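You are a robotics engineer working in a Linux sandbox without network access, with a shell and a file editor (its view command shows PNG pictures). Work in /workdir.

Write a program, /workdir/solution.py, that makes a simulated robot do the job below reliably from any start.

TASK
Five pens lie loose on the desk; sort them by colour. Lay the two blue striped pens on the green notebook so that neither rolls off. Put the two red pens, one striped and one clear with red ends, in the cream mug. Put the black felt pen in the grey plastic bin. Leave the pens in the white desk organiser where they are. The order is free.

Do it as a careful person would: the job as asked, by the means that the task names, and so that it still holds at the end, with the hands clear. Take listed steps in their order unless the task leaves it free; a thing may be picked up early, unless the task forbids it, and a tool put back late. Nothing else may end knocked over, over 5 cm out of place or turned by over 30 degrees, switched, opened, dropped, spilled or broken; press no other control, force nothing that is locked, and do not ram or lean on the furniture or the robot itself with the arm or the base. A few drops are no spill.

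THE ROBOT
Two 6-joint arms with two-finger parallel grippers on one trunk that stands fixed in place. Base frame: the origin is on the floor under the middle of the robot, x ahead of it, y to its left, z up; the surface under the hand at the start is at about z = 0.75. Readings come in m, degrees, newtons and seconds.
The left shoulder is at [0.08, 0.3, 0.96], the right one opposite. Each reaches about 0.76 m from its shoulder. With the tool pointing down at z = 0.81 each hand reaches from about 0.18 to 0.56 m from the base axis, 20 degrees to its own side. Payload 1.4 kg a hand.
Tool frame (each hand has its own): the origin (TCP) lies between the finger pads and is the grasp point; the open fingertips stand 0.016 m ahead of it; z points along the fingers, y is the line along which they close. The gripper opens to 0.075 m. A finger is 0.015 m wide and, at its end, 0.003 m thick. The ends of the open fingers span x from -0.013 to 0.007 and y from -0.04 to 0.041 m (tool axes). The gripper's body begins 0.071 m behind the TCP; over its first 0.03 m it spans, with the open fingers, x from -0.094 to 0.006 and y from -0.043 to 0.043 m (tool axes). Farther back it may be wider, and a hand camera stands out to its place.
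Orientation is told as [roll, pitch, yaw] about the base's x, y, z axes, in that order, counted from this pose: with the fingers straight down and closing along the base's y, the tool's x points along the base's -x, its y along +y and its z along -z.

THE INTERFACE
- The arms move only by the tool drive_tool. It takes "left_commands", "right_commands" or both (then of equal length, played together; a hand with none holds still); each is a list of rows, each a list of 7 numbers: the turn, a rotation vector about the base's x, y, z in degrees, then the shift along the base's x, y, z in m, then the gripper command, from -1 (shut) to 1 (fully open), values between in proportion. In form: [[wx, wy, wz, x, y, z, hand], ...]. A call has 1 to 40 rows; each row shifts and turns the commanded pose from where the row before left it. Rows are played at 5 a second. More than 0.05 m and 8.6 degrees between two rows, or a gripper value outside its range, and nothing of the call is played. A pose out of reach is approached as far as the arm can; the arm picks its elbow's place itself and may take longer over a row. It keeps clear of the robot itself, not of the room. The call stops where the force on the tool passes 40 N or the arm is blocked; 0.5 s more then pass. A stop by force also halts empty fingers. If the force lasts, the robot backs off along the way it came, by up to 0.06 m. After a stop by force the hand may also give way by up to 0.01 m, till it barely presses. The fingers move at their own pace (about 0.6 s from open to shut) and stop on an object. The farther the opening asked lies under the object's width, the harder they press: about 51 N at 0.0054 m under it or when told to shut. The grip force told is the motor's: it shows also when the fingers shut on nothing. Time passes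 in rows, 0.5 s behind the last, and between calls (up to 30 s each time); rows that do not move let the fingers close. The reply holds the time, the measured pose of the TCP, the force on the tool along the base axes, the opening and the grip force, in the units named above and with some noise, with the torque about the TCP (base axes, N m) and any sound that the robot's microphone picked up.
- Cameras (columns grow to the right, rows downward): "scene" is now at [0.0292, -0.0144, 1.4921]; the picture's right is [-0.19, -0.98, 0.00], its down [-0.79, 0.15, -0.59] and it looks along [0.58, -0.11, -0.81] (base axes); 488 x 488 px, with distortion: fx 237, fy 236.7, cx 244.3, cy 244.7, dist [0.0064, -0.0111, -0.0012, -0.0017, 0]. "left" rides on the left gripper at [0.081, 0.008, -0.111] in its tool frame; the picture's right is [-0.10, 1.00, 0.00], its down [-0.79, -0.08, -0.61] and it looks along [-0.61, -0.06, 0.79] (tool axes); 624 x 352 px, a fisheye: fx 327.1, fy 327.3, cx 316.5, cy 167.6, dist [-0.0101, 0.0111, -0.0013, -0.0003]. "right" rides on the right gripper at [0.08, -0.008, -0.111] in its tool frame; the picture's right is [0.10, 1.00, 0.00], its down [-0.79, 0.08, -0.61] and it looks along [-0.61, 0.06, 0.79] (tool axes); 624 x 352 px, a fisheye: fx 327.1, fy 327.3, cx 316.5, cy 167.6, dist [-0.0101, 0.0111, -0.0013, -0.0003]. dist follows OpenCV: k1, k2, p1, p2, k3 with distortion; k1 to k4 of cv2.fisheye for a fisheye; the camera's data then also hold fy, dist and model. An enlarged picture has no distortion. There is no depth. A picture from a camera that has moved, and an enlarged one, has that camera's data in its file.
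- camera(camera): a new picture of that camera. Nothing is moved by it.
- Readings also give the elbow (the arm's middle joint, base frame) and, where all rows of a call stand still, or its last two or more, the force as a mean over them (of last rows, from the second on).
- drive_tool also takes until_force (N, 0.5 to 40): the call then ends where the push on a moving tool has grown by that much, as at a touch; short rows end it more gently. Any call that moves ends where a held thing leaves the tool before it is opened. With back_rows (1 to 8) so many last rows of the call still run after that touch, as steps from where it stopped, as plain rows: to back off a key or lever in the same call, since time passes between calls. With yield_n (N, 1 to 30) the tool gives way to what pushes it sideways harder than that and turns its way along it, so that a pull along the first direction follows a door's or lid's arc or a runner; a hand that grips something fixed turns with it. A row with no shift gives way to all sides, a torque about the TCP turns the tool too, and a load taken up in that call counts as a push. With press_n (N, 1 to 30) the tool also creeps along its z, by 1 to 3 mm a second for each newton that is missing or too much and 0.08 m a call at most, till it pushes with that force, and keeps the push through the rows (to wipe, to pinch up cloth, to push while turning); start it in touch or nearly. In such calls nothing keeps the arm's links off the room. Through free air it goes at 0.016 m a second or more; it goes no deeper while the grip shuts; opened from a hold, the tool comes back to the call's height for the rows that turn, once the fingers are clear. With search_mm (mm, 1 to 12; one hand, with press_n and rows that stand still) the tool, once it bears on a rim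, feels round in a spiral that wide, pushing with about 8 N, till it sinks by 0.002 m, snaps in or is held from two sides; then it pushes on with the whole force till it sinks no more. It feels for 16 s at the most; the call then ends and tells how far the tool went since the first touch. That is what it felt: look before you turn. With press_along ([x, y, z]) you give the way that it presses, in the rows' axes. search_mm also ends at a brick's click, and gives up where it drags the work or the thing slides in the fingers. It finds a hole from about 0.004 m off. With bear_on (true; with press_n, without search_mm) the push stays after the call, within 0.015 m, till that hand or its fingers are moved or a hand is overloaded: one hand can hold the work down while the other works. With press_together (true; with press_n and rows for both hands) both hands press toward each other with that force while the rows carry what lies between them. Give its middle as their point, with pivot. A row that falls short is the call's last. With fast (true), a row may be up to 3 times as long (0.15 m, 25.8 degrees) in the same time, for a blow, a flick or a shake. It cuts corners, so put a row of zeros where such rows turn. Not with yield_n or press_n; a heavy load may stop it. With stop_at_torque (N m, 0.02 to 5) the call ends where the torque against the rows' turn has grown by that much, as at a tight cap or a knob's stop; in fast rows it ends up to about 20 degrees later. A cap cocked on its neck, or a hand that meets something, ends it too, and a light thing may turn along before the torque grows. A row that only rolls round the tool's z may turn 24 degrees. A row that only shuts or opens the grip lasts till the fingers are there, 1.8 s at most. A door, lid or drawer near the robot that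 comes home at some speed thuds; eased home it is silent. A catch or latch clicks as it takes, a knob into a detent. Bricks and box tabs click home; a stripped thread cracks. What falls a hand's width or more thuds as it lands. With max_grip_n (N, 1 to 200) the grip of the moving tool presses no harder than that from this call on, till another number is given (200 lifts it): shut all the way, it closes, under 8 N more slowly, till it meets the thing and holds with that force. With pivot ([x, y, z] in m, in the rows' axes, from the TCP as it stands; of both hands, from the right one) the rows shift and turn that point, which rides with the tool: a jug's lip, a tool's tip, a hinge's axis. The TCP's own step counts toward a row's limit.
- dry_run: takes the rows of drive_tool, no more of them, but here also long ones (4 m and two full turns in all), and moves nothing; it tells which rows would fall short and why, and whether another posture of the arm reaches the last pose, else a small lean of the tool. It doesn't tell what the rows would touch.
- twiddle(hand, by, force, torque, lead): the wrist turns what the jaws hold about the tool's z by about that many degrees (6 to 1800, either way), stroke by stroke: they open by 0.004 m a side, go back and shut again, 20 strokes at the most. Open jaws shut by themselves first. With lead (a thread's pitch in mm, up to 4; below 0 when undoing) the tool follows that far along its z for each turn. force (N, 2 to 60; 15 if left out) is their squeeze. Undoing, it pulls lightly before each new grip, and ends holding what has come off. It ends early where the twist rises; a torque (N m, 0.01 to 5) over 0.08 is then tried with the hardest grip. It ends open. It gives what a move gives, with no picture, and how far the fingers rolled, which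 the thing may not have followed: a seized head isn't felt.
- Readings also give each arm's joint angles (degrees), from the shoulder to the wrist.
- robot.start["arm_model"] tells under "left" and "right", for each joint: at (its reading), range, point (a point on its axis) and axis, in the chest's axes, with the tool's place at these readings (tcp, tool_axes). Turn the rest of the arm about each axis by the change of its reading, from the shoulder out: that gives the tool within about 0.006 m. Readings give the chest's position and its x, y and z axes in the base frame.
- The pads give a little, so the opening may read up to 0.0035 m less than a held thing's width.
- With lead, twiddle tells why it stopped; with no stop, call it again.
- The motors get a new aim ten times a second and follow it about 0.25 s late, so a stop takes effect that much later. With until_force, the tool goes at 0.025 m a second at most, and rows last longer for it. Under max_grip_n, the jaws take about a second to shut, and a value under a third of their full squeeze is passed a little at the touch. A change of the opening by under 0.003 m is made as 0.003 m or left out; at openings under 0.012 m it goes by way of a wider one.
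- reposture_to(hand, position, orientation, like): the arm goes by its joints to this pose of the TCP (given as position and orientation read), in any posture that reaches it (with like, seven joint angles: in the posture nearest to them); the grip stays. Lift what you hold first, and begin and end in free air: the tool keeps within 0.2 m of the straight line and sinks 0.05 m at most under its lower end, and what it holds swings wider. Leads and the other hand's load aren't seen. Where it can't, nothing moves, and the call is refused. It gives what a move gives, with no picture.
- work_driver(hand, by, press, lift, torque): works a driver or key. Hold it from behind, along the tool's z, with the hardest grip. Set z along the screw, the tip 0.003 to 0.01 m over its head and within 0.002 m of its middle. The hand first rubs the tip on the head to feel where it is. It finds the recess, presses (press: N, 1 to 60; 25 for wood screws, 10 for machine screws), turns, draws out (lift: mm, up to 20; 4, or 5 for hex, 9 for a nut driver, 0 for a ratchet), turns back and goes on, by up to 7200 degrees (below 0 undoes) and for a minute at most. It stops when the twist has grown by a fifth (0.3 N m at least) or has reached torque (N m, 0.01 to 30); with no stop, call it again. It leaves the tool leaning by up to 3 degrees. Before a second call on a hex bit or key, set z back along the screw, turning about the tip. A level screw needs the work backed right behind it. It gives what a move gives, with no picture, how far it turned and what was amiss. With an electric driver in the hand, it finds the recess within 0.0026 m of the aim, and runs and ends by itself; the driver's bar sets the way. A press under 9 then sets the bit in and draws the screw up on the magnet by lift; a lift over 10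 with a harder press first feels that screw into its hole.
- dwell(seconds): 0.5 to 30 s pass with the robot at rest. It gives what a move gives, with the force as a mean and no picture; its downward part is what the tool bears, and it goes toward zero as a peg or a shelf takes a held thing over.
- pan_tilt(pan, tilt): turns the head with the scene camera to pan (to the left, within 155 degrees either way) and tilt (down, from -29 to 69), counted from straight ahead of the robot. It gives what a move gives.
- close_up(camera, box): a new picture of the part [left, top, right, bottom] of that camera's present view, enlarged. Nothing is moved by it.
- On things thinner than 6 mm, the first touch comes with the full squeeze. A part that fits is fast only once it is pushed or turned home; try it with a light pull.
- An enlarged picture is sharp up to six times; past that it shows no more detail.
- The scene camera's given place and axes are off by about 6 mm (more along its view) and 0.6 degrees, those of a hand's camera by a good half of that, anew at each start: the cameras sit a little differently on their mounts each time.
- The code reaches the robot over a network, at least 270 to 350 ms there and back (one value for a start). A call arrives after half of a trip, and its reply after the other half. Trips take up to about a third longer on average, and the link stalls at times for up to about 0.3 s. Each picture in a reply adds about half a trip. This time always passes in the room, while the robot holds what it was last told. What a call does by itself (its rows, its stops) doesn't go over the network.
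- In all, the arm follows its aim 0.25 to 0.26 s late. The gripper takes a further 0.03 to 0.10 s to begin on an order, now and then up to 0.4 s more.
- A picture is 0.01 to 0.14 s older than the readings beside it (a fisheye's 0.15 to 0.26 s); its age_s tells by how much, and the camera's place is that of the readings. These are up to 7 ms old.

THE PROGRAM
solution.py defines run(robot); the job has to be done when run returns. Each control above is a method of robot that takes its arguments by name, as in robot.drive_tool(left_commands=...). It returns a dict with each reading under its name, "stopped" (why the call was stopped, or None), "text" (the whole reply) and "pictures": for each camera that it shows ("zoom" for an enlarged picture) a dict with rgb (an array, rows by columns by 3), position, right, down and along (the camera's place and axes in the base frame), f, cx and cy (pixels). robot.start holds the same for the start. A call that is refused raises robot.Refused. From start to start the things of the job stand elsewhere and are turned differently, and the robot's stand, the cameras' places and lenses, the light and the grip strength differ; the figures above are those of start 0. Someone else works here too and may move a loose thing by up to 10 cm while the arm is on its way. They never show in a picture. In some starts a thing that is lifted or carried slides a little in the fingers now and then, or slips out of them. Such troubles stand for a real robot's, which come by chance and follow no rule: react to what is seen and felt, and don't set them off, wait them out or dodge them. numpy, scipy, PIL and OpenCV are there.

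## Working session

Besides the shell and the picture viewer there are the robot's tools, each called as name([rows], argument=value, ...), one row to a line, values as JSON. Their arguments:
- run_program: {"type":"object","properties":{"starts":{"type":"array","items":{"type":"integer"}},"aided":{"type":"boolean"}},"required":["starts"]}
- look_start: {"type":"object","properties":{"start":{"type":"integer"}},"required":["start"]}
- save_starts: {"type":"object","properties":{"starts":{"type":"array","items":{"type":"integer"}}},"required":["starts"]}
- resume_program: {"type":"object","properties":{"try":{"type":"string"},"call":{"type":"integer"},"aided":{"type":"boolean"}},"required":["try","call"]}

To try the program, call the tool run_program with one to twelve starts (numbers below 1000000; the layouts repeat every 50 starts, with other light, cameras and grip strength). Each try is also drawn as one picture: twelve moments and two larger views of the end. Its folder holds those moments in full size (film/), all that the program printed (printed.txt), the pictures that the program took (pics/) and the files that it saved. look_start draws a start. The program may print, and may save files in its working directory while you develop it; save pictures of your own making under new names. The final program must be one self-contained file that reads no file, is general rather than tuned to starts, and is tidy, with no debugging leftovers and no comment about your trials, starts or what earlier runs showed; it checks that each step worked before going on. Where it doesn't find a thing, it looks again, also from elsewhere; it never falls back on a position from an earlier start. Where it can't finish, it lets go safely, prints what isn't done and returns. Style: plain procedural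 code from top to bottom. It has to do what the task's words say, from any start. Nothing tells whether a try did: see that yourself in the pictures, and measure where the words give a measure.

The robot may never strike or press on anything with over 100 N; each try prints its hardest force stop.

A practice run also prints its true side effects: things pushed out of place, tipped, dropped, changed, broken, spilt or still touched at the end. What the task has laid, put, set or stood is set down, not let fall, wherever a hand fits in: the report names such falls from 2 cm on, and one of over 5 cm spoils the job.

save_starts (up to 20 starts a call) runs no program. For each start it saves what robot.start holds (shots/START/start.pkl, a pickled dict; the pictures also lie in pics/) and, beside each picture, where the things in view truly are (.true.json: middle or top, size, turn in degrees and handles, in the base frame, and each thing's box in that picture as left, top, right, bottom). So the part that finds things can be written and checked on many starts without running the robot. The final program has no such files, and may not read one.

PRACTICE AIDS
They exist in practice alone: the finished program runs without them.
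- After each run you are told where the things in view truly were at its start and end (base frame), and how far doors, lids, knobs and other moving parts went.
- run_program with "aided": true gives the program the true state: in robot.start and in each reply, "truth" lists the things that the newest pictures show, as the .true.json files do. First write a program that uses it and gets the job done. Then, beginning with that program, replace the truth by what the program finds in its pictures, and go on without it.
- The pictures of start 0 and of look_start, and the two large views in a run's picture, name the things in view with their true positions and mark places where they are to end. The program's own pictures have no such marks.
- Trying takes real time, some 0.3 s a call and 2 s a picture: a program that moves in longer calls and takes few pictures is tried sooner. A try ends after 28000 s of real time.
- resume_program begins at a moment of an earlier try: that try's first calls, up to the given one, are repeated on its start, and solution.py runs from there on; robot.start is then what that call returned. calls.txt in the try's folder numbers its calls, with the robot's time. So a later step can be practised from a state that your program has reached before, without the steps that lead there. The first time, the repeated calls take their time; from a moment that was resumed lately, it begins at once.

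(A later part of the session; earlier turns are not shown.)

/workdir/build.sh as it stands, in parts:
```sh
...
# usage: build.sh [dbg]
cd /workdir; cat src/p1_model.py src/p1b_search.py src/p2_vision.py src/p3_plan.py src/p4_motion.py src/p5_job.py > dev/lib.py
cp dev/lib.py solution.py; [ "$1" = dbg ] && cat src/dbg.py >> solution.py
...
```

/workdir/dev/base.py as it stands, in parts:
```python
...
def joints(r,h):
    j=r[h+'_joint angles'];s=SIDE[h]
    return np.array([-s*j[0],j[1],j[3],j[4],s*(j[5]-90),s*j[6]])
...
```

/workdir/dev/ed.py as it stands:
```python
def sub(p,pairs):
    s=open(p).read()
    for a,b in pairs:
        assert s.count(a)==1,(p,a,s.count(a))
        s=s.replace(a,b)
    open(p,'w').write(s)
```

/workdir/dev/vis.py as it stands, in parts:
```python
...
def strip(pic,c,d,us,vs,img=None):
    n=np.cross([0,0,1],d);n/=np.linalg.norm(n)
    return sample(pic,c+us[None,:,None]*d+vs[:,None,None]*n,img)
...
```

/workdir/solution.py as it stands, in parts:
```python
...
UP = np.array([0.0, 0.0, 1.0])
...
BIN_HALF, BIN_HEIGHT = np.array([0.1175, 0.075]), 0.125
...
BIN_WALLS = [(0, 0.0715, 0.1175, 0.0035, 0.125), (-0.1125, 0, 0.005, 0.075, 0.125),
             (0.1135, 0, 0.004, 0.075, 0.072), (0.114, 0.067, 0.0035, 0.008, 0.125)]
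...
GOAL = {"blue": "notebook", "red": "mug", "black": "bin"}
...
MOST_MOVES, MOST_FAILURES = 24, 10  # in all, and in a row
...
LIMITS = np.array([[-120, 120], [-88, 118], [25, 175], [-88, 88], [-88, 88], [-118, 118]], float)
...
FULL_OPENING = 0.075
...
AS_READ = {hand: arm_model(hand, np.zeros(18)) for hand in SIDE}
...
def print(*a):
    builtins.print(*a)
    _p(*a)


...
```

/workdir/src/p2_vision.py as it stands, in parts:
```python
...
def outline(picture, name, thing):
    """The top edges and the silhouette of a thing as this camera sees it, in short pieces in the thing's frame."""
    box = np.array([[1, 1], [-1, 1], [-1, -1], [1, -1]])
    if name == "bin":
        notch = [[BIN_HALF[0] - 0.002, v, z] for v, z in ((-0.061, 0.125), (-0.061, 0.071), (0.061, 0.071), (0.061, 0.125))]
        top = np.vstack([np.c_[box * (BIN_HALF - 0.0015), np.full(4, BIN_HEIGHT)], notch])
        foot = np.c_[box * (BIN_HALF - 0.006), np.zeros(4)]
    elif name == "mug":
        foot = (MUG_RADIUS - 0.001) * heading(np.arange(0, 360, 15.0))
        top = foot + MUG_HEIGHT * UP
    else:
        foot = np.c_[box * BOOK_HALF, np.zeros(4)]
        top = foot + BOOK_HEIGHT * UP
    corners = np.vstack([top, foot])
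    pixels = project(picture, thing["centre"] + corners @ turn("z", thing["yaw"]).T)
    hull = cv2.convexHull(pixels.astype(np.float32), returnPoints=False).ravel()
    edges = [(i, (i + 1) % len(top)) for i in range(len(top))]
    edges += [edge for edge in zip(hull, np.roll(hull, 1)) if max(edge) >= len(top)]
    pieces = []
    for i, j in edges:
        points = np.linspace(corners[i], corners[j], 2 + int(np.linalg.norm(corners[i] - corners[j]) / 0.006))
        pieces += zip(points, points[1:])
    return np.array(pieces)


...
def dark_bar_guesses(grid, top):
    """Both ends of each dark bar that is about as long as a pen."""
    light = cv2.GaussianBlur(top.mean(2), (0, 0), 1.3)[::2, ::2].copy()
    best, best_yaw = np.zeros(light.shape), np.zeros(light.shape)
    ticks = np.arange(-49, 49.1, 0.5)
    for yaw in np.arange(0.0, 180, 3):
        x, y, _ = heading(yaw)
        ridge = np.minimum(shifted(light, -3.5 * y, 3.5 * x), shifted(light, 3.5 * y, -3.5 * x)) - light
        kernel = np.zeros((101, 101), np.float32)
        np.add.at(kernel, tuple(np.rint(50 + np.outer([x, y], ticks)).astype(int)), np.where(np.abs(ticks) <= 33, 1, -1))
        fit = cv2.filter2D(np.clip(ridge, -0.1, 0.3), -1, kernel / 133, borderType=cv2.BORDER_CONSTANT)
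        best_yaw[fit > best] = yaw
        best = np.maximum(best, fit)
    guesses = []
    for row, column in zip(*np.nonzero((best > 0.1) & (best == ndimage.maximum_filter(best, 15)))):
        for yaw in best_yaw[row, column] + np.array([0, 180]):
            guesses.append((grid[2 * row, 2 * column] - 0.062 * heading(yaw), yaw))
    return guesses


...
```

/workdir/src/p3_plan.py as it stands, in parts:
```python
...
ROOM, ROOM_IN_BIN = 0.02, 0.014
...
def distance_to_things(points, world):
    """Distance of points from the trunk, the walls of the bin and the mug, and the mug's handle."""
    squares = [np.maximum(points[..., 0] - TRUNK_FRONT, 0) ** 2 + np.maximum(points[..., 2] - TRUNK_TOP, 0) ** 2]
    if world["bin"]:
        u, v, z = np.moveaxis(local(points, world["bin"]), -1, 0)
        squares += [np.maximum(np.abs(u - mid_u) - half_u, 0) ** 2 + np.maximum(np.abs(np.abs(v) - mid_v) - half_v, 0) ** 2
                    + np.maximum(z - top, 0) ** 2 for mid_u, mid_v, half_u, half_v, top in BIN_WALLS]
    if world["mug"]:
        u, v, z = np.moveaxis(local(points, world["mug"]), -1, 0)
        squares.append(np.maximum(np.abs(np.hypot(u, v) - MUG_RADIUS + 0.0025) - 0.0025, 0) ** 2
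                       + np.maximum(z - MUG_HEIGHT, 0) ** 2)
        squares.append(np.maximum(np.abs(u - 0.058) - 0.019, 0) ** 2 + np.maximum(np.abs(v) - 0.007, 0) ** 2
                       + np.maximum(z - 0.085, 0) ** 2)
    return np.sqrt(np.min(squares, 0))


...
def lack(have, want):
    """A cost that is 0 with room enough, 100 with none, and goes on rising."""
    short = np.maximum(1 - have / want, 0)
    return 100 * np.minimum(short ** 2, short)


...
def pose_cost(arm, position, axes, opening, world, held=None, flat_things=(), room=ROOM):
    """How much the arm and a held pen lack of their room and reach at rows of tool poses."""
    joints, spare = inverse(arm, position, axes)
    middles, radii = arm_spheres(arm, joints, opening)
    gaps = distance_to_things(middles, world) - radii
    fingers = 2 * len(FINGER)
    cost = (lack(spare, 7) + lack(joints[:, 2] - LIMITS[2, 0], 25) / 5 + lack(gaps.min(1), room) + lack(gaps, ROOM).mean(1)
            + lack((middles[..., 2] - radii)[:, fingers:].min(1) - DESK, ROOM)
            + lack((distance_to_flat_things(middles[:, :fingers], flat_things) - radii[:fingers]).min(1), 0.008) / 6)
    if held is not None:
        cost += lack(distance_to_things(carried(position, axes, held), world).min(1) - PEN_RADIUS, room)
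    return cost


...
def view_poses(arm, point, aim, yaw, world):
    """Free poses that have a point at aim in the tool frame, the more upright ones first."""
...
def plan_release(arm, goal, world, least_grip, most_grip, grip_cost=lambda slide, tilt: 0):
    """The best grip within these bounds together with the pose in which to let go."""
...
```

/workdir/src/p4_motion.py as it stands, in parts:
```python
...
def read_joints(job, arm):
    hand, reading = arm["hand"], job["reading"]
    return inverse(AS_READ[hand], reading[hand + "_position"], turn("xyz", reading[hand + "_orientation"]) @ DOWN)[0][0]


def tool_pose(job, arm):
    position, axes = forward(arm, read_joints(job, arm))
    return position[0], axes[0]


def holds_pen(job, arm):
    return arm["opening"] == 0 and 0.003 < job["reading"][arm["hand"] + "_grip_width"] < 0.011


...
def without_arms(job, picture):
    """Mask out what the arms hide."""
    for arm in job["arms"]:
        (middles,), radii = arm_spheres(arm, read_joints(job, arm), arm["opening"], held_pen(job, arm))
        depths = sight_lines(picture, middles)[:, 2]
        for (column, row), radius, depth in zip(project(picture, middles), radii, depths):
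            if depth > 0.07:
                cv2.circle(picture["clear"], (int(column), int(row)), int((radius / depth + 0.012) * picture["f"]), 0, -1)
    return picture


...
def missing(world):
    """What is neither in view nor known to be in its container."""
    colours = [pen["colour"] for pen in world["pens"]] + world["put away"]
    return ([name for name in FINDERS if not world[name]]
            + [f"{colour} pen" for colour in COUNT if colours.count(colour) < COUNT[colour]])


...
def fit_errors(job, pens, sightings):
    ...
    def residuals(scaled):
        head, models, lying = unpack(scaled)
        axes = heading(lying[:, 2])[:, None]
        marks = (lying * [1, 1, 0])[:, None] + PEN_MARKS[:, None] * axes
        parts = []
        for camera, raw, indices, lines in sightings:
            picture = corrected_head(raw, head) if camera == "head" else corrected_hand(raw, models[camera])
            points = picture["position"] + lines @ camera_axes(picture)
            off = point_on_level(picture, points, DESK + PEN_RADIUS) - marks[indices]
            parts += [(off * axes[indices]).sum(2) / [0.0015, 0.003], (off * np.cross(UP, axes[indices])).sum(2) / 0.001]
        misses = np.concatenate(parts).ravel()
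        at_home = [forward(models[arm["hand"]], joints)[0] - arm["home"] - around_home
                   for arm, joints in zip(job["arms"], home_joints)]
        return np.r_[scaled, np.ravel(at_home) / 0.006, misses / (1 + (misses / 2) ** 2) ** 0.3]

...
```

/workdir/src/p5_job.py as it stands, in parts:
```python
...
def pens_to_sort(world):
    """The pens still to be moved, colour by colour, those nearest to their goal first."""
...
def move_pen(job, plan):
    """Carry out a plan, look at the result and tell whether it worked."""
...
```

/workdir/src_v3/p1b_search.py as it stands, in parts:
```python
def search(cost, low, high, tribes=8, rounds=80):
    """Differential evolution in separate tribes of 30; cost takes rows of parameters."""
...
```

```bash
cd /workdir && cat src/p5_job.py; grep -n "bla\|release" runs/018_start113/dbg.txt | tail -8; cat runs/018_start113/printed.txt
```

```text
# ---------------------------------------------------------------- the job

def see_again(job, arm, pen, yaw):
    """Measure a pen with the hand that is about to take it: from just above, or else from higher up."""
    close, high = (view_poses(arm, pen["centre"], aim, yaw, job["world"]) for aim in ([-0.037, 0, 0.062], [-0.06, 0, 0.115]))
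    for pose in close[:1] + high[:5:4]:
        seen = find_pens(picture_from(job, arm, *pose), pen["centre"], 0.13, pen["centre"][2], [pen["colour"]])
        seen = [one for one in seen if np.linalg.norm(one["centre"] - pen["centre"]) < 0.015
                and abs((one["yaw"] - yaw + 90) % 180 - 90) < 10]
        if seen:
            return min(seen, key=lambda one: np.linalg.norm(one["centre"] - pen["centre"]))
    return None


def check_under_hand(job, arm, pen, pinch, yaw, beside):
    """Make sure that the pen lies between the fingers as measured, and that nothing new lies under them."""
    picture = hand_picture(job, arm)
    if not is_still_there(picture, pen):
        raise Setback(f"the {pen['colour']} pen is no longer under the hand")
    if (distance_to_flat_things(ridges_beside(picture, pinch, yaw), beside) > 0.008).any():
        raise Setback("something lies under the fingers")


def pick(job, plan):
    arm, grip, world = plan["arm"], plan["grip"], job["world"]
    confirmed = bool(failed_plans(plan["pen"], world))  # found again at the same place after a setback
    pen = see_again(job, arm, plan["pen"], plan["yaw"]) or (confirmed and plan["pen"])
    if not pen:
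        raise Setback(f"the {plan['pen']['colour']} pen is not where it was")
    yaw = plan["yaw"] + (pen["yaw"] - plan["yaw"] + 90) % 180 - 90
    (position,), (axes,) = level_pose(pen["centre"], yaw, *grip)
    pinch, beside = position + axes @ PINCH, flat_neighbours(plan["pen"], world)
    opening, shift = straddle(pinch, axes[:, 1], beside)
    above = (position + shift - 0.05 * axes[:, 2], axes)
    arm.update({"opening": opening, "grip": grip, "colour": pen["colour"], "tries": 0})
    travel(job, arm, *above)
    arm["way down"] = [above]
    hover(job, arm, position + shift, axes)
    if not confirmed:
        check_under_hand(job, arm, pen, pinch, yaw, beside)
    if not touch_down(job, arm, position + shift, axes, 0.02):
        raise Setback("the fingers felt nothing under them")
    set_opening(job, arm, 0)
    if not holds_pen(job, arm):
        set_opening(job, arm, job["reading"][arm["hand"] + "_grip_width"] + 0.013)
        raise Setback("the fingers did not close on a pen")
    world["pens"] = other_pens(plan["pen"], world)
    glide(job, arm, [above], 0.01)
    arm["way down"] = []


def place(job, plan):
    arm, goal, way = plan["arm"], plan["goal"], plan["way"]
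    arm["tries"] += 1
    travel(job, arm, *way[0])
    settle(job, arm)
    if goal != "desk" and has_moved(job, goal):
        raise Setback(f"the {goal} is not where it was")
    arm["way down"] = way[:-1]
    glide(job, arm, way[:-1])
    hover(job, arm, *way[-1])
    if not touch_down(job, arm, *way[-1], 0.02 if goal in FLAT_TOPS else 0.008) and goal in FLAT_TOPS:
        raise Setback("the fingers felt nothing under them")
    if not holds_pen(job, arm):
        raise Setback("the pen is no longer in the fingers")
    set_opening(job, arm, RELEASE_OPENING)


def attempt(job, step, *arguments):
    """Carry out a step and tell whether it worked; after a setback both hands are taken aside."""
    try:
        step(job, *arguments)
        return True
    except Setback as setback:
        print("Setback:", setback)
    for arm in job["arms"]:
        withdraw(job, arm)
    return False


def lies_at_goal(pen, world):
    if pen["support"] != GOAL[pen["colour"]]:
        return False
    points = pen["centre"] + np.outer([-PEN_HALF, 0, PEN_HALF], heading(pen["yaw"]))
    return pen["support"] == "bin" or (outside_rectangle(points, world["notebook"], BOOK_HALF) < [0, -0.025, 0]).all()


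def pens_to_sort(world):
    """The pens still to be moved, colour by colour, those nearest to their goal first."""
    done = [pen["colour"] for pen in world["pens"] if lies_at_goal(pen, world)] + world["put away"]
    pens = [pen for pen in world["pens"] if world[GOAL[pen["colour"]]] and not lies_at_goal(pen, world)
            and done.count(pen["colour"]) < COUNT[pen["colour"]]]
    return sorted(pens, key=lambda pen: (list(GOAL).index(pen["colour"]),
                                         np.linalg.norm(pen["centre"] - world[GOAL[pen["colour"]]]["centre"])))


def plan_for_lying_pen(job, pen):
    """Take the pen straight to its goal, or first to the free patch of desk if that gives a far better grip."""
    world, goal = job["world"], GOAL[pen["colour"]]
    plan = plan_transfer(job["arms"], pen, goal, world)
    if plan["cost"] > AWKWARD:
        detour = plan_transfer(job["arms"], pen, "desk", world)
        if detour["cost"] < plan["cost"]:
            position, axes = detour["way"][-1]
            points = position + pen_in_tool(*detour["grip"])[0] @ axes.T
            moved = dict(pen, centre=points.mean(0), yaw=bearing(points[-1] - points[0]))
            later = dict(world, pens=other_pens(pen, world))
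            if detour["cost"] + plan_transfer(job["arms"], moved, goal, later)["cost"] < 0.7 * plan["cost"]:
                return detour
    return plan


def plan_for_held_pen(job, arm):
    """Go on to the goal with the present grip; if that is awkward or keeps failing, lay the pen on the desk."""
    onward, back = (plan_release(arm, goal, job["world"], arm["grip"], arm["grip"]) for goal in (GOAL[arm["colour"]], "desk"))
    return onward if onward["cost"] + AWKWARD * (arm["tries"] - 2) < back["cost"] else back


def has_arrived(job, goal, before):
    """Whether the desk looks as it should once a pen has been let go at this goal."""
    after = job["world"]
    if goal in FLAT_TOPS:
        return goal == "desk" or (sum(lies_at_goal(pen, after) for pen in after["pens"])
                                  > sum(lies_at_goal(pen, before) for pen in before["pens"]))
    if len(pens_to_sort(after)) > len(pens_to_sort(before)):
        return False
    if goal == "mug":
        mouth = before[goal]["centre"] + MUG_HEIGHT * UP
        return changed_area(before[goal]["picture"], head_picture(job, mouth, 0.2), mouth, MUG_RADIUS) > 0.00007
    return np.linalg.norm(after[goal]["centre"] - before[goal]["centre"]) < 0.03


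def move_pen(job, plan):
    """Carry out a plan, look at the result and tell whether it worked."""
    if plan["cost"] > TOO_COSTLY:
        print("Setback: there is no safe way to move this pen")
        survey(job)
        return False
    arm, goal = plan["arm"], plan["goal"]
    let_go = (holds_pen(job, arm) or attempt(job, pick, plan)) and attempt(job, place, plan)
    withdraw(job, arm)
    before = dict(job["world"])
    survey(job)
    arrived = let_go and has_arrived(job, goal, before)
    if arrived and goal not in FLAT_TOPS:
        job["world"]["put away"].append(arm["colour"])
    if not arrived and "pen" in plan:
        job["world"]["failed"].append(plan)
    return arrived


def seek_missing(job):
    """Look from elsewhere for what is missing, unless that has been in vain twice."""
    world = job["world"]
    if missing(world) and job["sought in vain"].count(missing(world)) < 2:
        attempt(job, look_from_elsewhere)
        job["sought in vain"].append(missing(world))


def sort_pens(job):
    """Move pen after pen; when it is time to give up, a pen that is still held is set down first."""
    failures = 0
    for move in range(MOST_MOVES + 6):
        holders = [arm for arm in job["arms"] if holds_pen(job, arm)]
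        if holders:
            plan = plan_for_held_pen(job, holders[0])
        else:
            seek_missing(job)
            pens = pens_to_sort(job["world"])
            if not pens or move >= MOST_MOVES or failures >= MOST_FAILURES:
                return
            plan = plan_for_lying_pen(job, pens[failures // 2 % len(pens)])
        failures = 0 if move_pen(job, plan) else failures + 1


def prepare(job):
    """Clear the head camera's view, find the things and calibrate."""
    for arm in job["arms"]:
        arm.update({"aim": read_joints(job, arm), "home": tool_pose(job, arm)[0], "opening": FULL_OPENING, "way down": []})
    for arm in job["arms"]:
        withdraw(job, arm)
    job["robot"].pan_tilt(pan=0, tilt=58)
    job["eye"] = job["robot"].camera(camera="scene")["pictures"]["scene"]
    job["cast"] = colour_cast(head_picture(job, DESK_MIDDLE, 0.38)["rgb"])
    survey(job)
    seek_missing(job)
    if not job["world"]["pens"]:
        raise Setback("no loose pen was found")
    attempt(job, calibrate)
    middle = np.median([pen["centre"] for pen in job["world"]["pens"]], 0)
    job["world"]["desk"] = {"centre": middle + [0.01, 0, 0], "yaw": 0.0}
    survey(job)


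def run(robot):
    job = {"robot": robot, "reading": robot.start, "head error": np.zeros(6), "cast": np.zeros(3),
           "arms": [dict(model) for model in AS_READ.values()], "sought in vain": [],
           "world": {"notebook": None, "mug": None, "bin": None, "pens": [], "put away": [], "failed": []}}
    try:
        prepare(job)
        sort_pens(job)
    except (Setback, robot.Refused) as reason:
        print("Stopped:", reason)
    undone = ([f"a {pen['colour']} pen still lies on the {pen['support']}" for pen in pens_to_sort(job["world"])]
              + [f"a {name} was not found" for name in missing(job["world"])])
    print("Not done: " + "; ".join(undone) if undone else "All five pens are sorted.")
12:[140]    release touch True 2 err [-1. -0. -2.] tool [1. 0. 2.] tilt 90/89 z 0.767 foot 0.763 w 0.007
13:[151] survey t=263  not [ 5. -2.] y180 0.95 mug [-1. -1.] y0 0.75 bin [-0.  3.] y-1 0.81 red/d(317,91,0,0.8) red/d(317,151,0,0.6) bla/d(318,31,0,0.8) blu/n(345,-381,18,0.6) blu/n(356,-424,17,0.5)
17:[185]    release touch True 2 err [ 1. -2. -2.] tool [ 1. -2.  2.] tilt 167/12 z 0.829 foot 0.757 w 0.0074
18:[196] survey t=366  not [ 5. -2.] y180 0.95 mug [-1. -1.] y0 0.66 bin [-0.  3.] y-1 0.81 red/d(317,91,0,0.8) bla/d(318,31,0,0.8) blu/n(345,-381,18,0.6) blu/n(356,-424,17,0.5)
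23:[232]    release touch True 1 err [-1. -2. -2.] tool [ 2. -2. -1.] tilt 163/12 z 0.828 foot 0.757 w 0.007
24:[243] survey t=471  not [ 5. -2.] y180 0.94 mug [-1. -1.] y0 0.52 bin [0. 3.] y-1 0.81 bla/d(318,32,0,0.8) blu/n(345,-381,18,0.6) blu/n(356,-424,17,0.5)
26:[244] plan black bin right 0 [-0.024 -4.393] cost 39 com [ 0.598 -0.013  0.793] [ 27.  65.  46.  38. -14. -56.]
29:[279]    release touch True 8 err [-3.  3. -6.] tool [ 7. -1.  3.] tilt 121/58 z 0.795 foot 0.753 w 0.007
All five pens are sorted.
```

```bash
cd /workdir && cat dev/t15.py; cat dev/tw.py; cat dev/ed.py; awk 'length>120 {print FILENAME": "FNR": "length}' src/p*.py
```

```text
import sys,lib,time
from lib import *
from tw import *
np.set_printoptions(suppress=True,precision=0,linewidth=200)
def desc(pl,w):
    if not np.isfinite(pl['cost']): return 'none'
    a=pl['arm']; P,A=(x[None] for x in pl['way'][-1]); pen=carried(P,A,pen_in_tool(*pl['grip']))
    q,sp=inverse(a,P,A); m,r=arm_spheres(a,q,.022); room=(distance_to_things(m,w)-r).min(); pr=distance_to_things(pen,w).min()-.004
    inc=np.degrees(np.arcsin(abs(pen[0,0,2]-pen[0,-1,2])/.142))
    return f"{a['hand'][0]} c {pl['cost']:3.0f} com {1000*(pen[0,:,2].mean()-.757):3.0f} inc {inc:2.0f} room {room*1000:2.0f}/{pr*1000:2.0f} q {q[0]} grip {pl['grip'][0]*1000:3.0f} {pl['grip'][1]:3.0f} y{pl.get('yaw',0):3.0f}"
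if __name__=='__main__':
  for s in map(int,sys.argv[1:]):
    w=truth_world(s); t=time.time(); w['pens']=w['pens'][:3]
    a=""; w['pens']=w['pens'][2:]
    print(f'{s:2d}',a,'|',desc(plan_transfer(AS_READ.values(),w['pens'][0],'bin',w),w),f'{time.time()-t:.0f}s',flush=True)
import json,glob,numpy as np
def truth_world(s):
    T={}
    for f in glob.glob(f'/workdir/shots/{s}/pics/*.true.json'):
        d=json.load(open(f)); d=d if isinstance(d,list) else d['things']
        for t in d: T[(t['name'],round(t['centre'][1],2))]=t
    return world_of(T.values())
def world_of(T):
    w={'pens':[],'mug':None,'bin':None,'notebook':None}
    for t in T:
        c=np.r_[t['centre'][:2],.75]; n=t['name']
        if n=='mug': a=np.radians(t['yaw']); w['mug']={'centre':c-.019*np.array([np.cos(a),np.sin(a),0]),'yaw':t['yaw']}
        if n=='parts bin': w['bin']={'centre':c,'yaw':t['yaw']-90}
        if n=='notebook': w['notebook']={'centre':c,'yaw':t['yaw']+90}
        if n.endswith(' pen'): w['pens'].append({'centre':np.array(t['centre']),'yaw':t['yaw']+90,'name':n,'support':'desk'})
    w['pens'].sort(key=lambda p:-p['centre'][1])
    for p,c in zip(w['pens'],['red','red','black','blue','blue']): p['colour']=c
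    return w
def sub(p,pairs):
    s=open(p).read()
    for a,b in pairs:
        assert s.count(a)==1,(p,a,s.count(a))
        s=s.replace(a,b)
    open(p,'w').write(s)
src/p2_vision.py: 177: 124
src/p2_vision.py: 314: 121
src/p3_plan.py: 17: 123
src/p3_plan.py: 76: 123
src/p4_motion.py: 172: 122
src/p4_motion.py: 327: 121
src/p5_job.py: 7: 125
src/p5_job.py: 117: 126
src/p5_job.py: 181: 123
```

```bash
cd /workdir && sed -i "s/w={'pens':\[\],'mug':None,'bin':None,'notebook':None}/w={'pens':[],'mug':None,'bin':None,'notebook':None,'failed':[],'put away':[]}/" dev/tw.py && cd dev && (OMP_NUM_THREADS=1 python3 t15.py 0 1 2 3 4 5 6 7 8 9 > /tmp/a.txt & OMP_NUM_THREADS=1 python3 t15.py 10 11 12 13 14 15 16 17 18 19 > /tmp/b.txt; wait; cat /tmp/a.txt /tmp/b.txt)
```

```text
 0  | r c   1 com  -1 inc  0 room 18/14 q [ 25.  67.  52.  30.  -7. -14.] grip  12  31 y  0 30s
 1  | l c   1 com  -1 inc  0 room 16/14 q [-27.  66.  51.  49. -10. -65.] grip   5  15 y  0 30s
 2  | r c   1 com  -1 inc  0 room 14/28 q [  25.   64.   57.   49.    1. -111.] grip  19  -4 y  0 30s
 3  | r c   9 com   7 inc  7 room 14/17 q [22. 72. 47. 13. -5. -9.] grip -52  41 y  0 30s
 4  | r c  15 com  19 inc 16 room 14/23 q [ 31.  72.  47.  10. -24. -22.] grip -57  39 y  0 31s
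 5  | l c   1 com  -1 inc  0 room 17/14 q [-30.  67.  52.  35.  12.  26.] grip   8  28 y  0 29s
 6  | l c   2 com  -1 inc  0 room 14/14 q [-22.  67.  51.  41. -22. -59.] grip   9  30 y  0 30s
 7  | r c  31 com  30 inc 10 room 12/34 q [ 24.  68.  43.  37.   2. -11.] grip  40  41 y  0 29s
 8  | r c   7 com   4 inc  4 room 14/20 q [25. 70. 48. 28. 17. 37.] grip  26  41 y  0 29s
 9  | r c   4 com  -1 inc  0 room 14/14 q [28. 70. 49. 26. 15. 33.] grip -44  37 y  0 29s
10  | r c   2 com  -1 inc  0 room 14/14 q [ 26.  68.  50.  34. -17. -41.] grip   6  31 y  0 29s
11  | r c   5 com   5 inc  5 room 14/14 q [26. 70. 49. 23. -2. -4.] grip   2  33 y  0 29s
12  | l c  47 com  84 inc 80 room 14/13 q [-34.  64.  80. -65.  51.   2.] grip -58   7 y  0 30s
13  | r c  30 com  33 inc 29 room 12/14 q [24. 65. 49. 36. 24. 83.] grip -43  -5 y  0 29s
14  | r c   8 com   4 inc  4 room 14/14 q [19. 70. 47. 31. 19. 47.] grip  25  39 y  0 30s
15  | r c   6 com   2 inc  2 room 14/14 q [ 23.  72.  48.  17.  -7. -16.] grip -46  41 y  0 29s
16  | r c   2 com  -1 inc  0 room 16/14 q [ 26.  69.  51.  24.  -7. -11.] grip  10  36 y  0 30s
17  | l c   0 com  -1 inc  0 room 18/14 q [-27.  57.  70.  30.   9.  24.] grip   8  24 y  0 23s
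18  | r c   1 com  -1 inc  0 room 16/14 q [19. 67. 52. 42. 22. 56.] grip   8  29 y  0 30s
19  | r c   3 com  -1 inc  0 room 14/14 q [ 30.  71.  49.  22. -11. -20.] grip   8  40 y  0 30s
```

```bash
cd /workdir && rm -rf src_v4 && cp -r src src_v4 && cat > /tmp/e.py <<'EOF'
import sys; sys.path.insert(0,'/workdir/dev')
from ed import sub
sub('src/p2_vision.py',[
("""        notch = [[BIN_HALF[0] - 0.002, v, z] for v, z in ((-0.061, 0.125), (-0.061, 0.071), (0.061, 0.071), (0.061, 0.125))]
""","""        notch = np.c_[np.full(4, BIN_HALF[0] - 0.002), [-0.061, -0.061, 0.061, 0.061], [0.125, 0.071, 0.071, 0.125]]
"""),
("""    ticks = np.arange(-49, 49.1, 0.5)
""","""    ticks = np.arange(-49, 49.1, 0.5)
    weights = np.where(np.abs(ticks) <= 33, 1, -1)
"""),
("np.where(np.abs(ticks) <= 33, 1, -1))\n        fit","weights)\n        fit"),
])
sub('src/p3_plan.py',[
("""        squares += [np.maximum(np.abs(u - mid_u) - half_u, 0) ** 2 + np.maximum(np.abs(np.abs(v) - mid_v) - half_v, 0) ** 2
                    + np.maximum(z - top, 0) ** 2 for mid_u, mid_v, half_u, half_v, top in BIN_WALLS]
""","""        squares += [np.maximum(np.abs(u - mid_u) - half_u, 0) ** 2 + np.maximum(z - top, 0) ** 2
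                    + np.maximum(np.abs(np.abs(v) - mid_v) - half_v, 0) ** 2
                    for mid_u, mid_v, half_u, half_v, top in BIN_WALLS]
"""),
])
sub('src/p4_motion.py',[
("""                cv2.circle(picture["clear"], (int(column), int(row)), int((radius / depth + 0.012) * picture["f"]), 0, -1)
""","""                size = (radius / depth + 0.012) * picture["f"]
                cv2.circle(picture["clear"], (int(column), int(row)), int(size), 0, -1)
"""),
("""            parts += [(off * axes[indices]).sum(2) / [0.0015, 0.003], (off * np.cross(UP, axes[indices])).sum(2) / 0.001]
""","""            parts.append((off * axes[indices]).sum(2) / [0.0015, 0.003])
            parts.append((off * np.cross(UP, axes[indices])).sum(2) / 0.001)
"""),
])
sub('src/p5_job.py',[
("""    close, high = (view_poses(arm, pen["centre"], aim, yaw, job["world"]) for aim in ([-0.037, 0, 0.062], [-0.06, 0, 0.115]))
""","""    close = view_poses(arm, pen["centre"], [-0.037, 0, 0.062], yaw, job["world"])
    high = view_poses(arm, pen["centre"], [-0.06, 0, 0.115], yaw, job["world"])
"""),
("""    onward, back = (plan_release(arm, goal, job["world"], arm["grip"], arm["grip"]) for goal in (GOAL[arm["colour"]], "desk"))
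""","""    onward = plan_release(arm, GOAL[arm["colour"]], job["world"], arm["grip"], arm["grip"])
    back = plan_release(arm, "desk", job["world"], arm["grip"], arm["grip"])
"""),
('''    """Move pen after pen; when it is time to give up, a pen that is still held is set down first."""
    failures = 0
    for move in range(MOST_MOVES + 6):
''','''    """Move pen after pen, until none is left or it is time to give up."""
    failures = 0
    for _ in range(MOST_MOVES):
'''),
("if not pens or move >= MOST_MOVES or failures >= MOST_FAILURES:","if not pens or failures >= MOST_FAILURES:"),
('''def prepare(job):
''','''def empty_hands(job):
    """Lay a pen that is still held back on the desk."""
    for arm in 3 * job["arms"]:
        if holds_pen(job, arm):
            move_pen(job, plan_release(arm, "desk", job["world"], arm["grip"], arm["grip"]))


def report(job):
    world = job["world"]
    undone = ([f"a {pen['colour']} pen still lies on the {pen['support']}" for pen in pens_to_sort(world)]
              + [f"a {arm['colour']} pen is still in the hand" for arm in job["arms"] if holds_pen(job, arm)]
              + [f"a {name} is not to be seen" for name in missing(world)])
    print("Not done: " + "; ".join(undone) if undone else "All five pens are sorted.")


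def prepare(job):
'''),
("""        arm.update({"aim": read_joints(job, arm), "home": tool_pose(job, arm)[0], "opening": FULL_OPENING, "way down": []})
""","""        arm.update(aim=read_joints(job, arm), home=tool_pose(job, arm)[0])
"""),
("""    job = {"robot": robot, "reading": robot.start, "head error": np.zeros(6), "cast": np.zeros(3),
           "arms": [dict(model) for model in AS_READ.values()], "sought in vain": [],
""","""    job = {"robot": robot, "reading": robot.start, "head error": np.zeros(6), "cast": np.zeros(3), "sought in vain": [],
           "arms": [{**model, "opening": FULL_OPENING, "way down": []} for model in AS_READ.values()],
"""),
("""    undone = ([f"a {pen['colour']} pen still lies on the {pen['support']}" for pen in pens_to_sort(job["world"])]
              + [f"a {name} was not found" for name in missing(job["world"])])
    print("Not done: " + "; ".join(undone) if undone else "All five pens are sorted.")
""","""    try:
        empty_hands(job)
    except (Setback, robot.Refused) as reason:
        print("Stopped while letting go:", reason)
    report(job)
"""),
])
# uniform joins
import re
for f in ['p1_model','p1b_search','p2_vision','p3_plan','p4_motion','p5_job']:
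    p=f'src/{f}.py'; s=open(p).read().strip('\n')+('\n' if f=='p5_job' else '\n\n\n')
    open(p,'w').write(s)
EOF
python3 /tmp/e.py && bash build.sh && awk 'length>120 {print FILENAME": "FNR": "length}' solution.py; grep -n "truth\|pickle\|open(\|imwrite\|start [0-9]" solution.py; sed -n 128,170p solution.py
```

```text
1359 solution.py
solution.py: 616: 123
def arm_spheres(arm, joints, opening, held=None):
    """Middles and radii of the spheres that cover the fingers (listed first), the hand, its pen and the arm."""
    tcp, axes = forward(arm, joints)
    q, base = np.atleast_2d(joints) + arm["zeros"], arm["shoulder axes"]
    finger = FINGER + [0, opening / 2, 0, 0]
    tool = np.vstack([finger, finger * [1, -1, 1, 1], PALM])
    if held is not None:
        tool = np.vstack([tool, np.insert(held[0], 3, PEN_RADIUS, axis=1)])
    upper, fore, wrist = (base @ turn("ZY", np.c_[q[:, 0], q[:, 1:2 + i].sum(1) - 90 * i]) for i in range(3))
    elbow = arm["shoulder"] + 0.02 * heading(q[:, 0]) + UPPER_ARM * upper[:, :, 2]
    parts = [carried(tcp, axes, tool), carried(tcp - axes @ WRIST_TO_TCP, wrist, WRIST),
             carried(elbow, fore, BELOW_ELBOW), carried(elbow, upper, ABOVE_ELBOW)]
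    return np.concatenate(parts, 1), np.r_[tool[:, 3], WRIST[:, 3], BELOW_ELBOW[:, 3], ABOVE_ELBOW[:, 3]]


def search(cost, low, high, tribes=8, rounds=80):
    """Differential evolution in separate tribes of 30; cost takes rows of parameters."""
    rng = np.random.default_rng(0)
    low, high, count = np.array(low, float), np.array(high, float), 30 * tribes
    rows = rng.uniform(low, high, (6 * count, len(low)))
    costs = cost(rows)
    keep = rng.permutation(np.argsort(costs)[:count])
    rows, costs, tribe = rows[keep], costs[keep], np.arange(count) // 30
    for _ in range(rounds):
        leader = 30 * tribe + np.argsort(costs.reshape(-1, 30), axis=1)[tribe, rng.integers(5, size=count)]
        one, other = 30 * tribe + rng.integers(30, size=(2, count))
        trial = rows + rng.uniform(0.4, 0.9, (count, 1)) * (rows[leader] - rows + rows[one] - rows[other])
        trial = np.where(rng.random(rows.shape) < 0.9, trial, rows)
        trial = np.where(trial < low, (rows + low) / 2, np.where(trial > high, (rows + high) / 2, trial))
        trial_costs = cost(trial)
        better = trial_costs < costs
        rows[better], costs[better] = trial[better], trial_costs[better]
    return rows[costs.argmin()], costs.min()


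# ---------------------------------------------------------------- pictures

def camera_axes(picture):
    return np.array([picture["right"], picture["down"], picture["along"]])


def sight_lines(picture, points):
    """Points of the base frame in the camera's own frame."""
```

```bash
cd /workdir && cat > /tmp/e.py <<'EOF'
import sys; sys.path.insert(0,'/workdir/dev')
from ed import sub
sub('src/p3_plan.py',[
("""    cost = (lack(spare, 7) + lack(joints[:, 2] - LIMITS[2, 0], 25) / 5 + lack(gaps.min(1), room) + lack(gaps, ROOM).mean(1)
""","""    cost = (lack(spare, 7) + lack(joints[:, 2] - LIMITS[2, 0], 25) / 5
            + lack(gaps.min(1), room) + lack(gaps, ROOM).mean(1)
""")])
sub('src/p1b_search.py',[("def search(","# ---------------------------------------------------------------- searching\n\ndef search(")])
EOF
python3 /tmp/e.py && bash build.sh && awk 'length>120' solution.py; tail -62 solution.py
```

```text
1362 solution.py
    failures = 0
    for _ in range(MOST_MOVES):
        holders = [arm for arm in job["arms"] if holds_pen(job, arm)]
        if holders:
            plan = plan_for_held_pen(job, holders[0])
        else:
            seek_missing(job)
            pens = pens_to_sort(job["world"])
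            if not pens or failures >= MOST_FAILURES:
                return
            plan = plan_for_lying_pen(job, pens[failures // 2 % len(pens)])
        failures = 0 if move_pen(job, plan) else failures + 1


def empty_hands(job):
    """Lay a pen that is still held back on the desk."""
    for arm in 3 * job["arms"]:
        if holds_pen(job, arm):
            move_pen(job, plan_release(arm, "desk", job["world"], arm["grip"], arm["grip"]))


def report(job):
    world = job["world"]
    undone = ([f"a {pen['colour']} pen still lies on the {pen['support']}" for pen in pens_to_sort(world)]
              + [f"a {arm['colour']} pen is still in the hand" for arm in job["arms"] if holds_pen(job, arm)]
              + [f"a {name} is not to be seen" for name in missing(world)])
    print("Not done: " + "; ".join(undone) if undone else "All five pens are sorted.")


def prepare(job):
    """Clear the head camera's view, find the things and calibrate."""
    for arm in job["arms"]:
        arm.update(aim=read_joints(job, arm), home=tool_pose(job, arm)[0])
    for arm in job["arms"]:
        withdraw(job, arm)
    job["robot"].pan_tilt(pan=0, tilt=58)
    job["eye"] = job["robot"].camera(camera="scene")["pictures"]["scene"]
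    job["cast"] = colour_cast(head_picture(job, DESK_MIDDLE, 0.38)["rgb"])
    survey(job)
    seek_missing(job)
    if not job["world"]["pens"]:
        raise Setback("no loose pen was found")
    attempt(job, calibrate)
    middle = np.median([pen["centre"] for pen in job["world"]["pens"]], 0)
    job["world"]["desk"] = {"centre": middle + [0.01, 0, 0], "yaw": 0.0}
    survey(job)


def run(robot):
    job = {"robot": robot, "reading": robot.start, "head error": np.zeros(6), "cast": np.zeros(3), "sought in vain": [],
           "arms": [{**model, "opening": FULL_OPENING, "way down": []} for model in AS_READ.values()],
           "world": {"notebook": None, "mug": None, "bin": None, "pens": [], "put away": [], "failed": []}}
    try:
        prepare(job)
        sort_pens(job)
    except (Setback, robot.Refused) as reason:
        print("Stopped:", reason)
    try:
        empty_hands(job)
    except (Setback, robot.Refused) as reason:
        print("Stopped while letting go:", reason)
    report(job)
```

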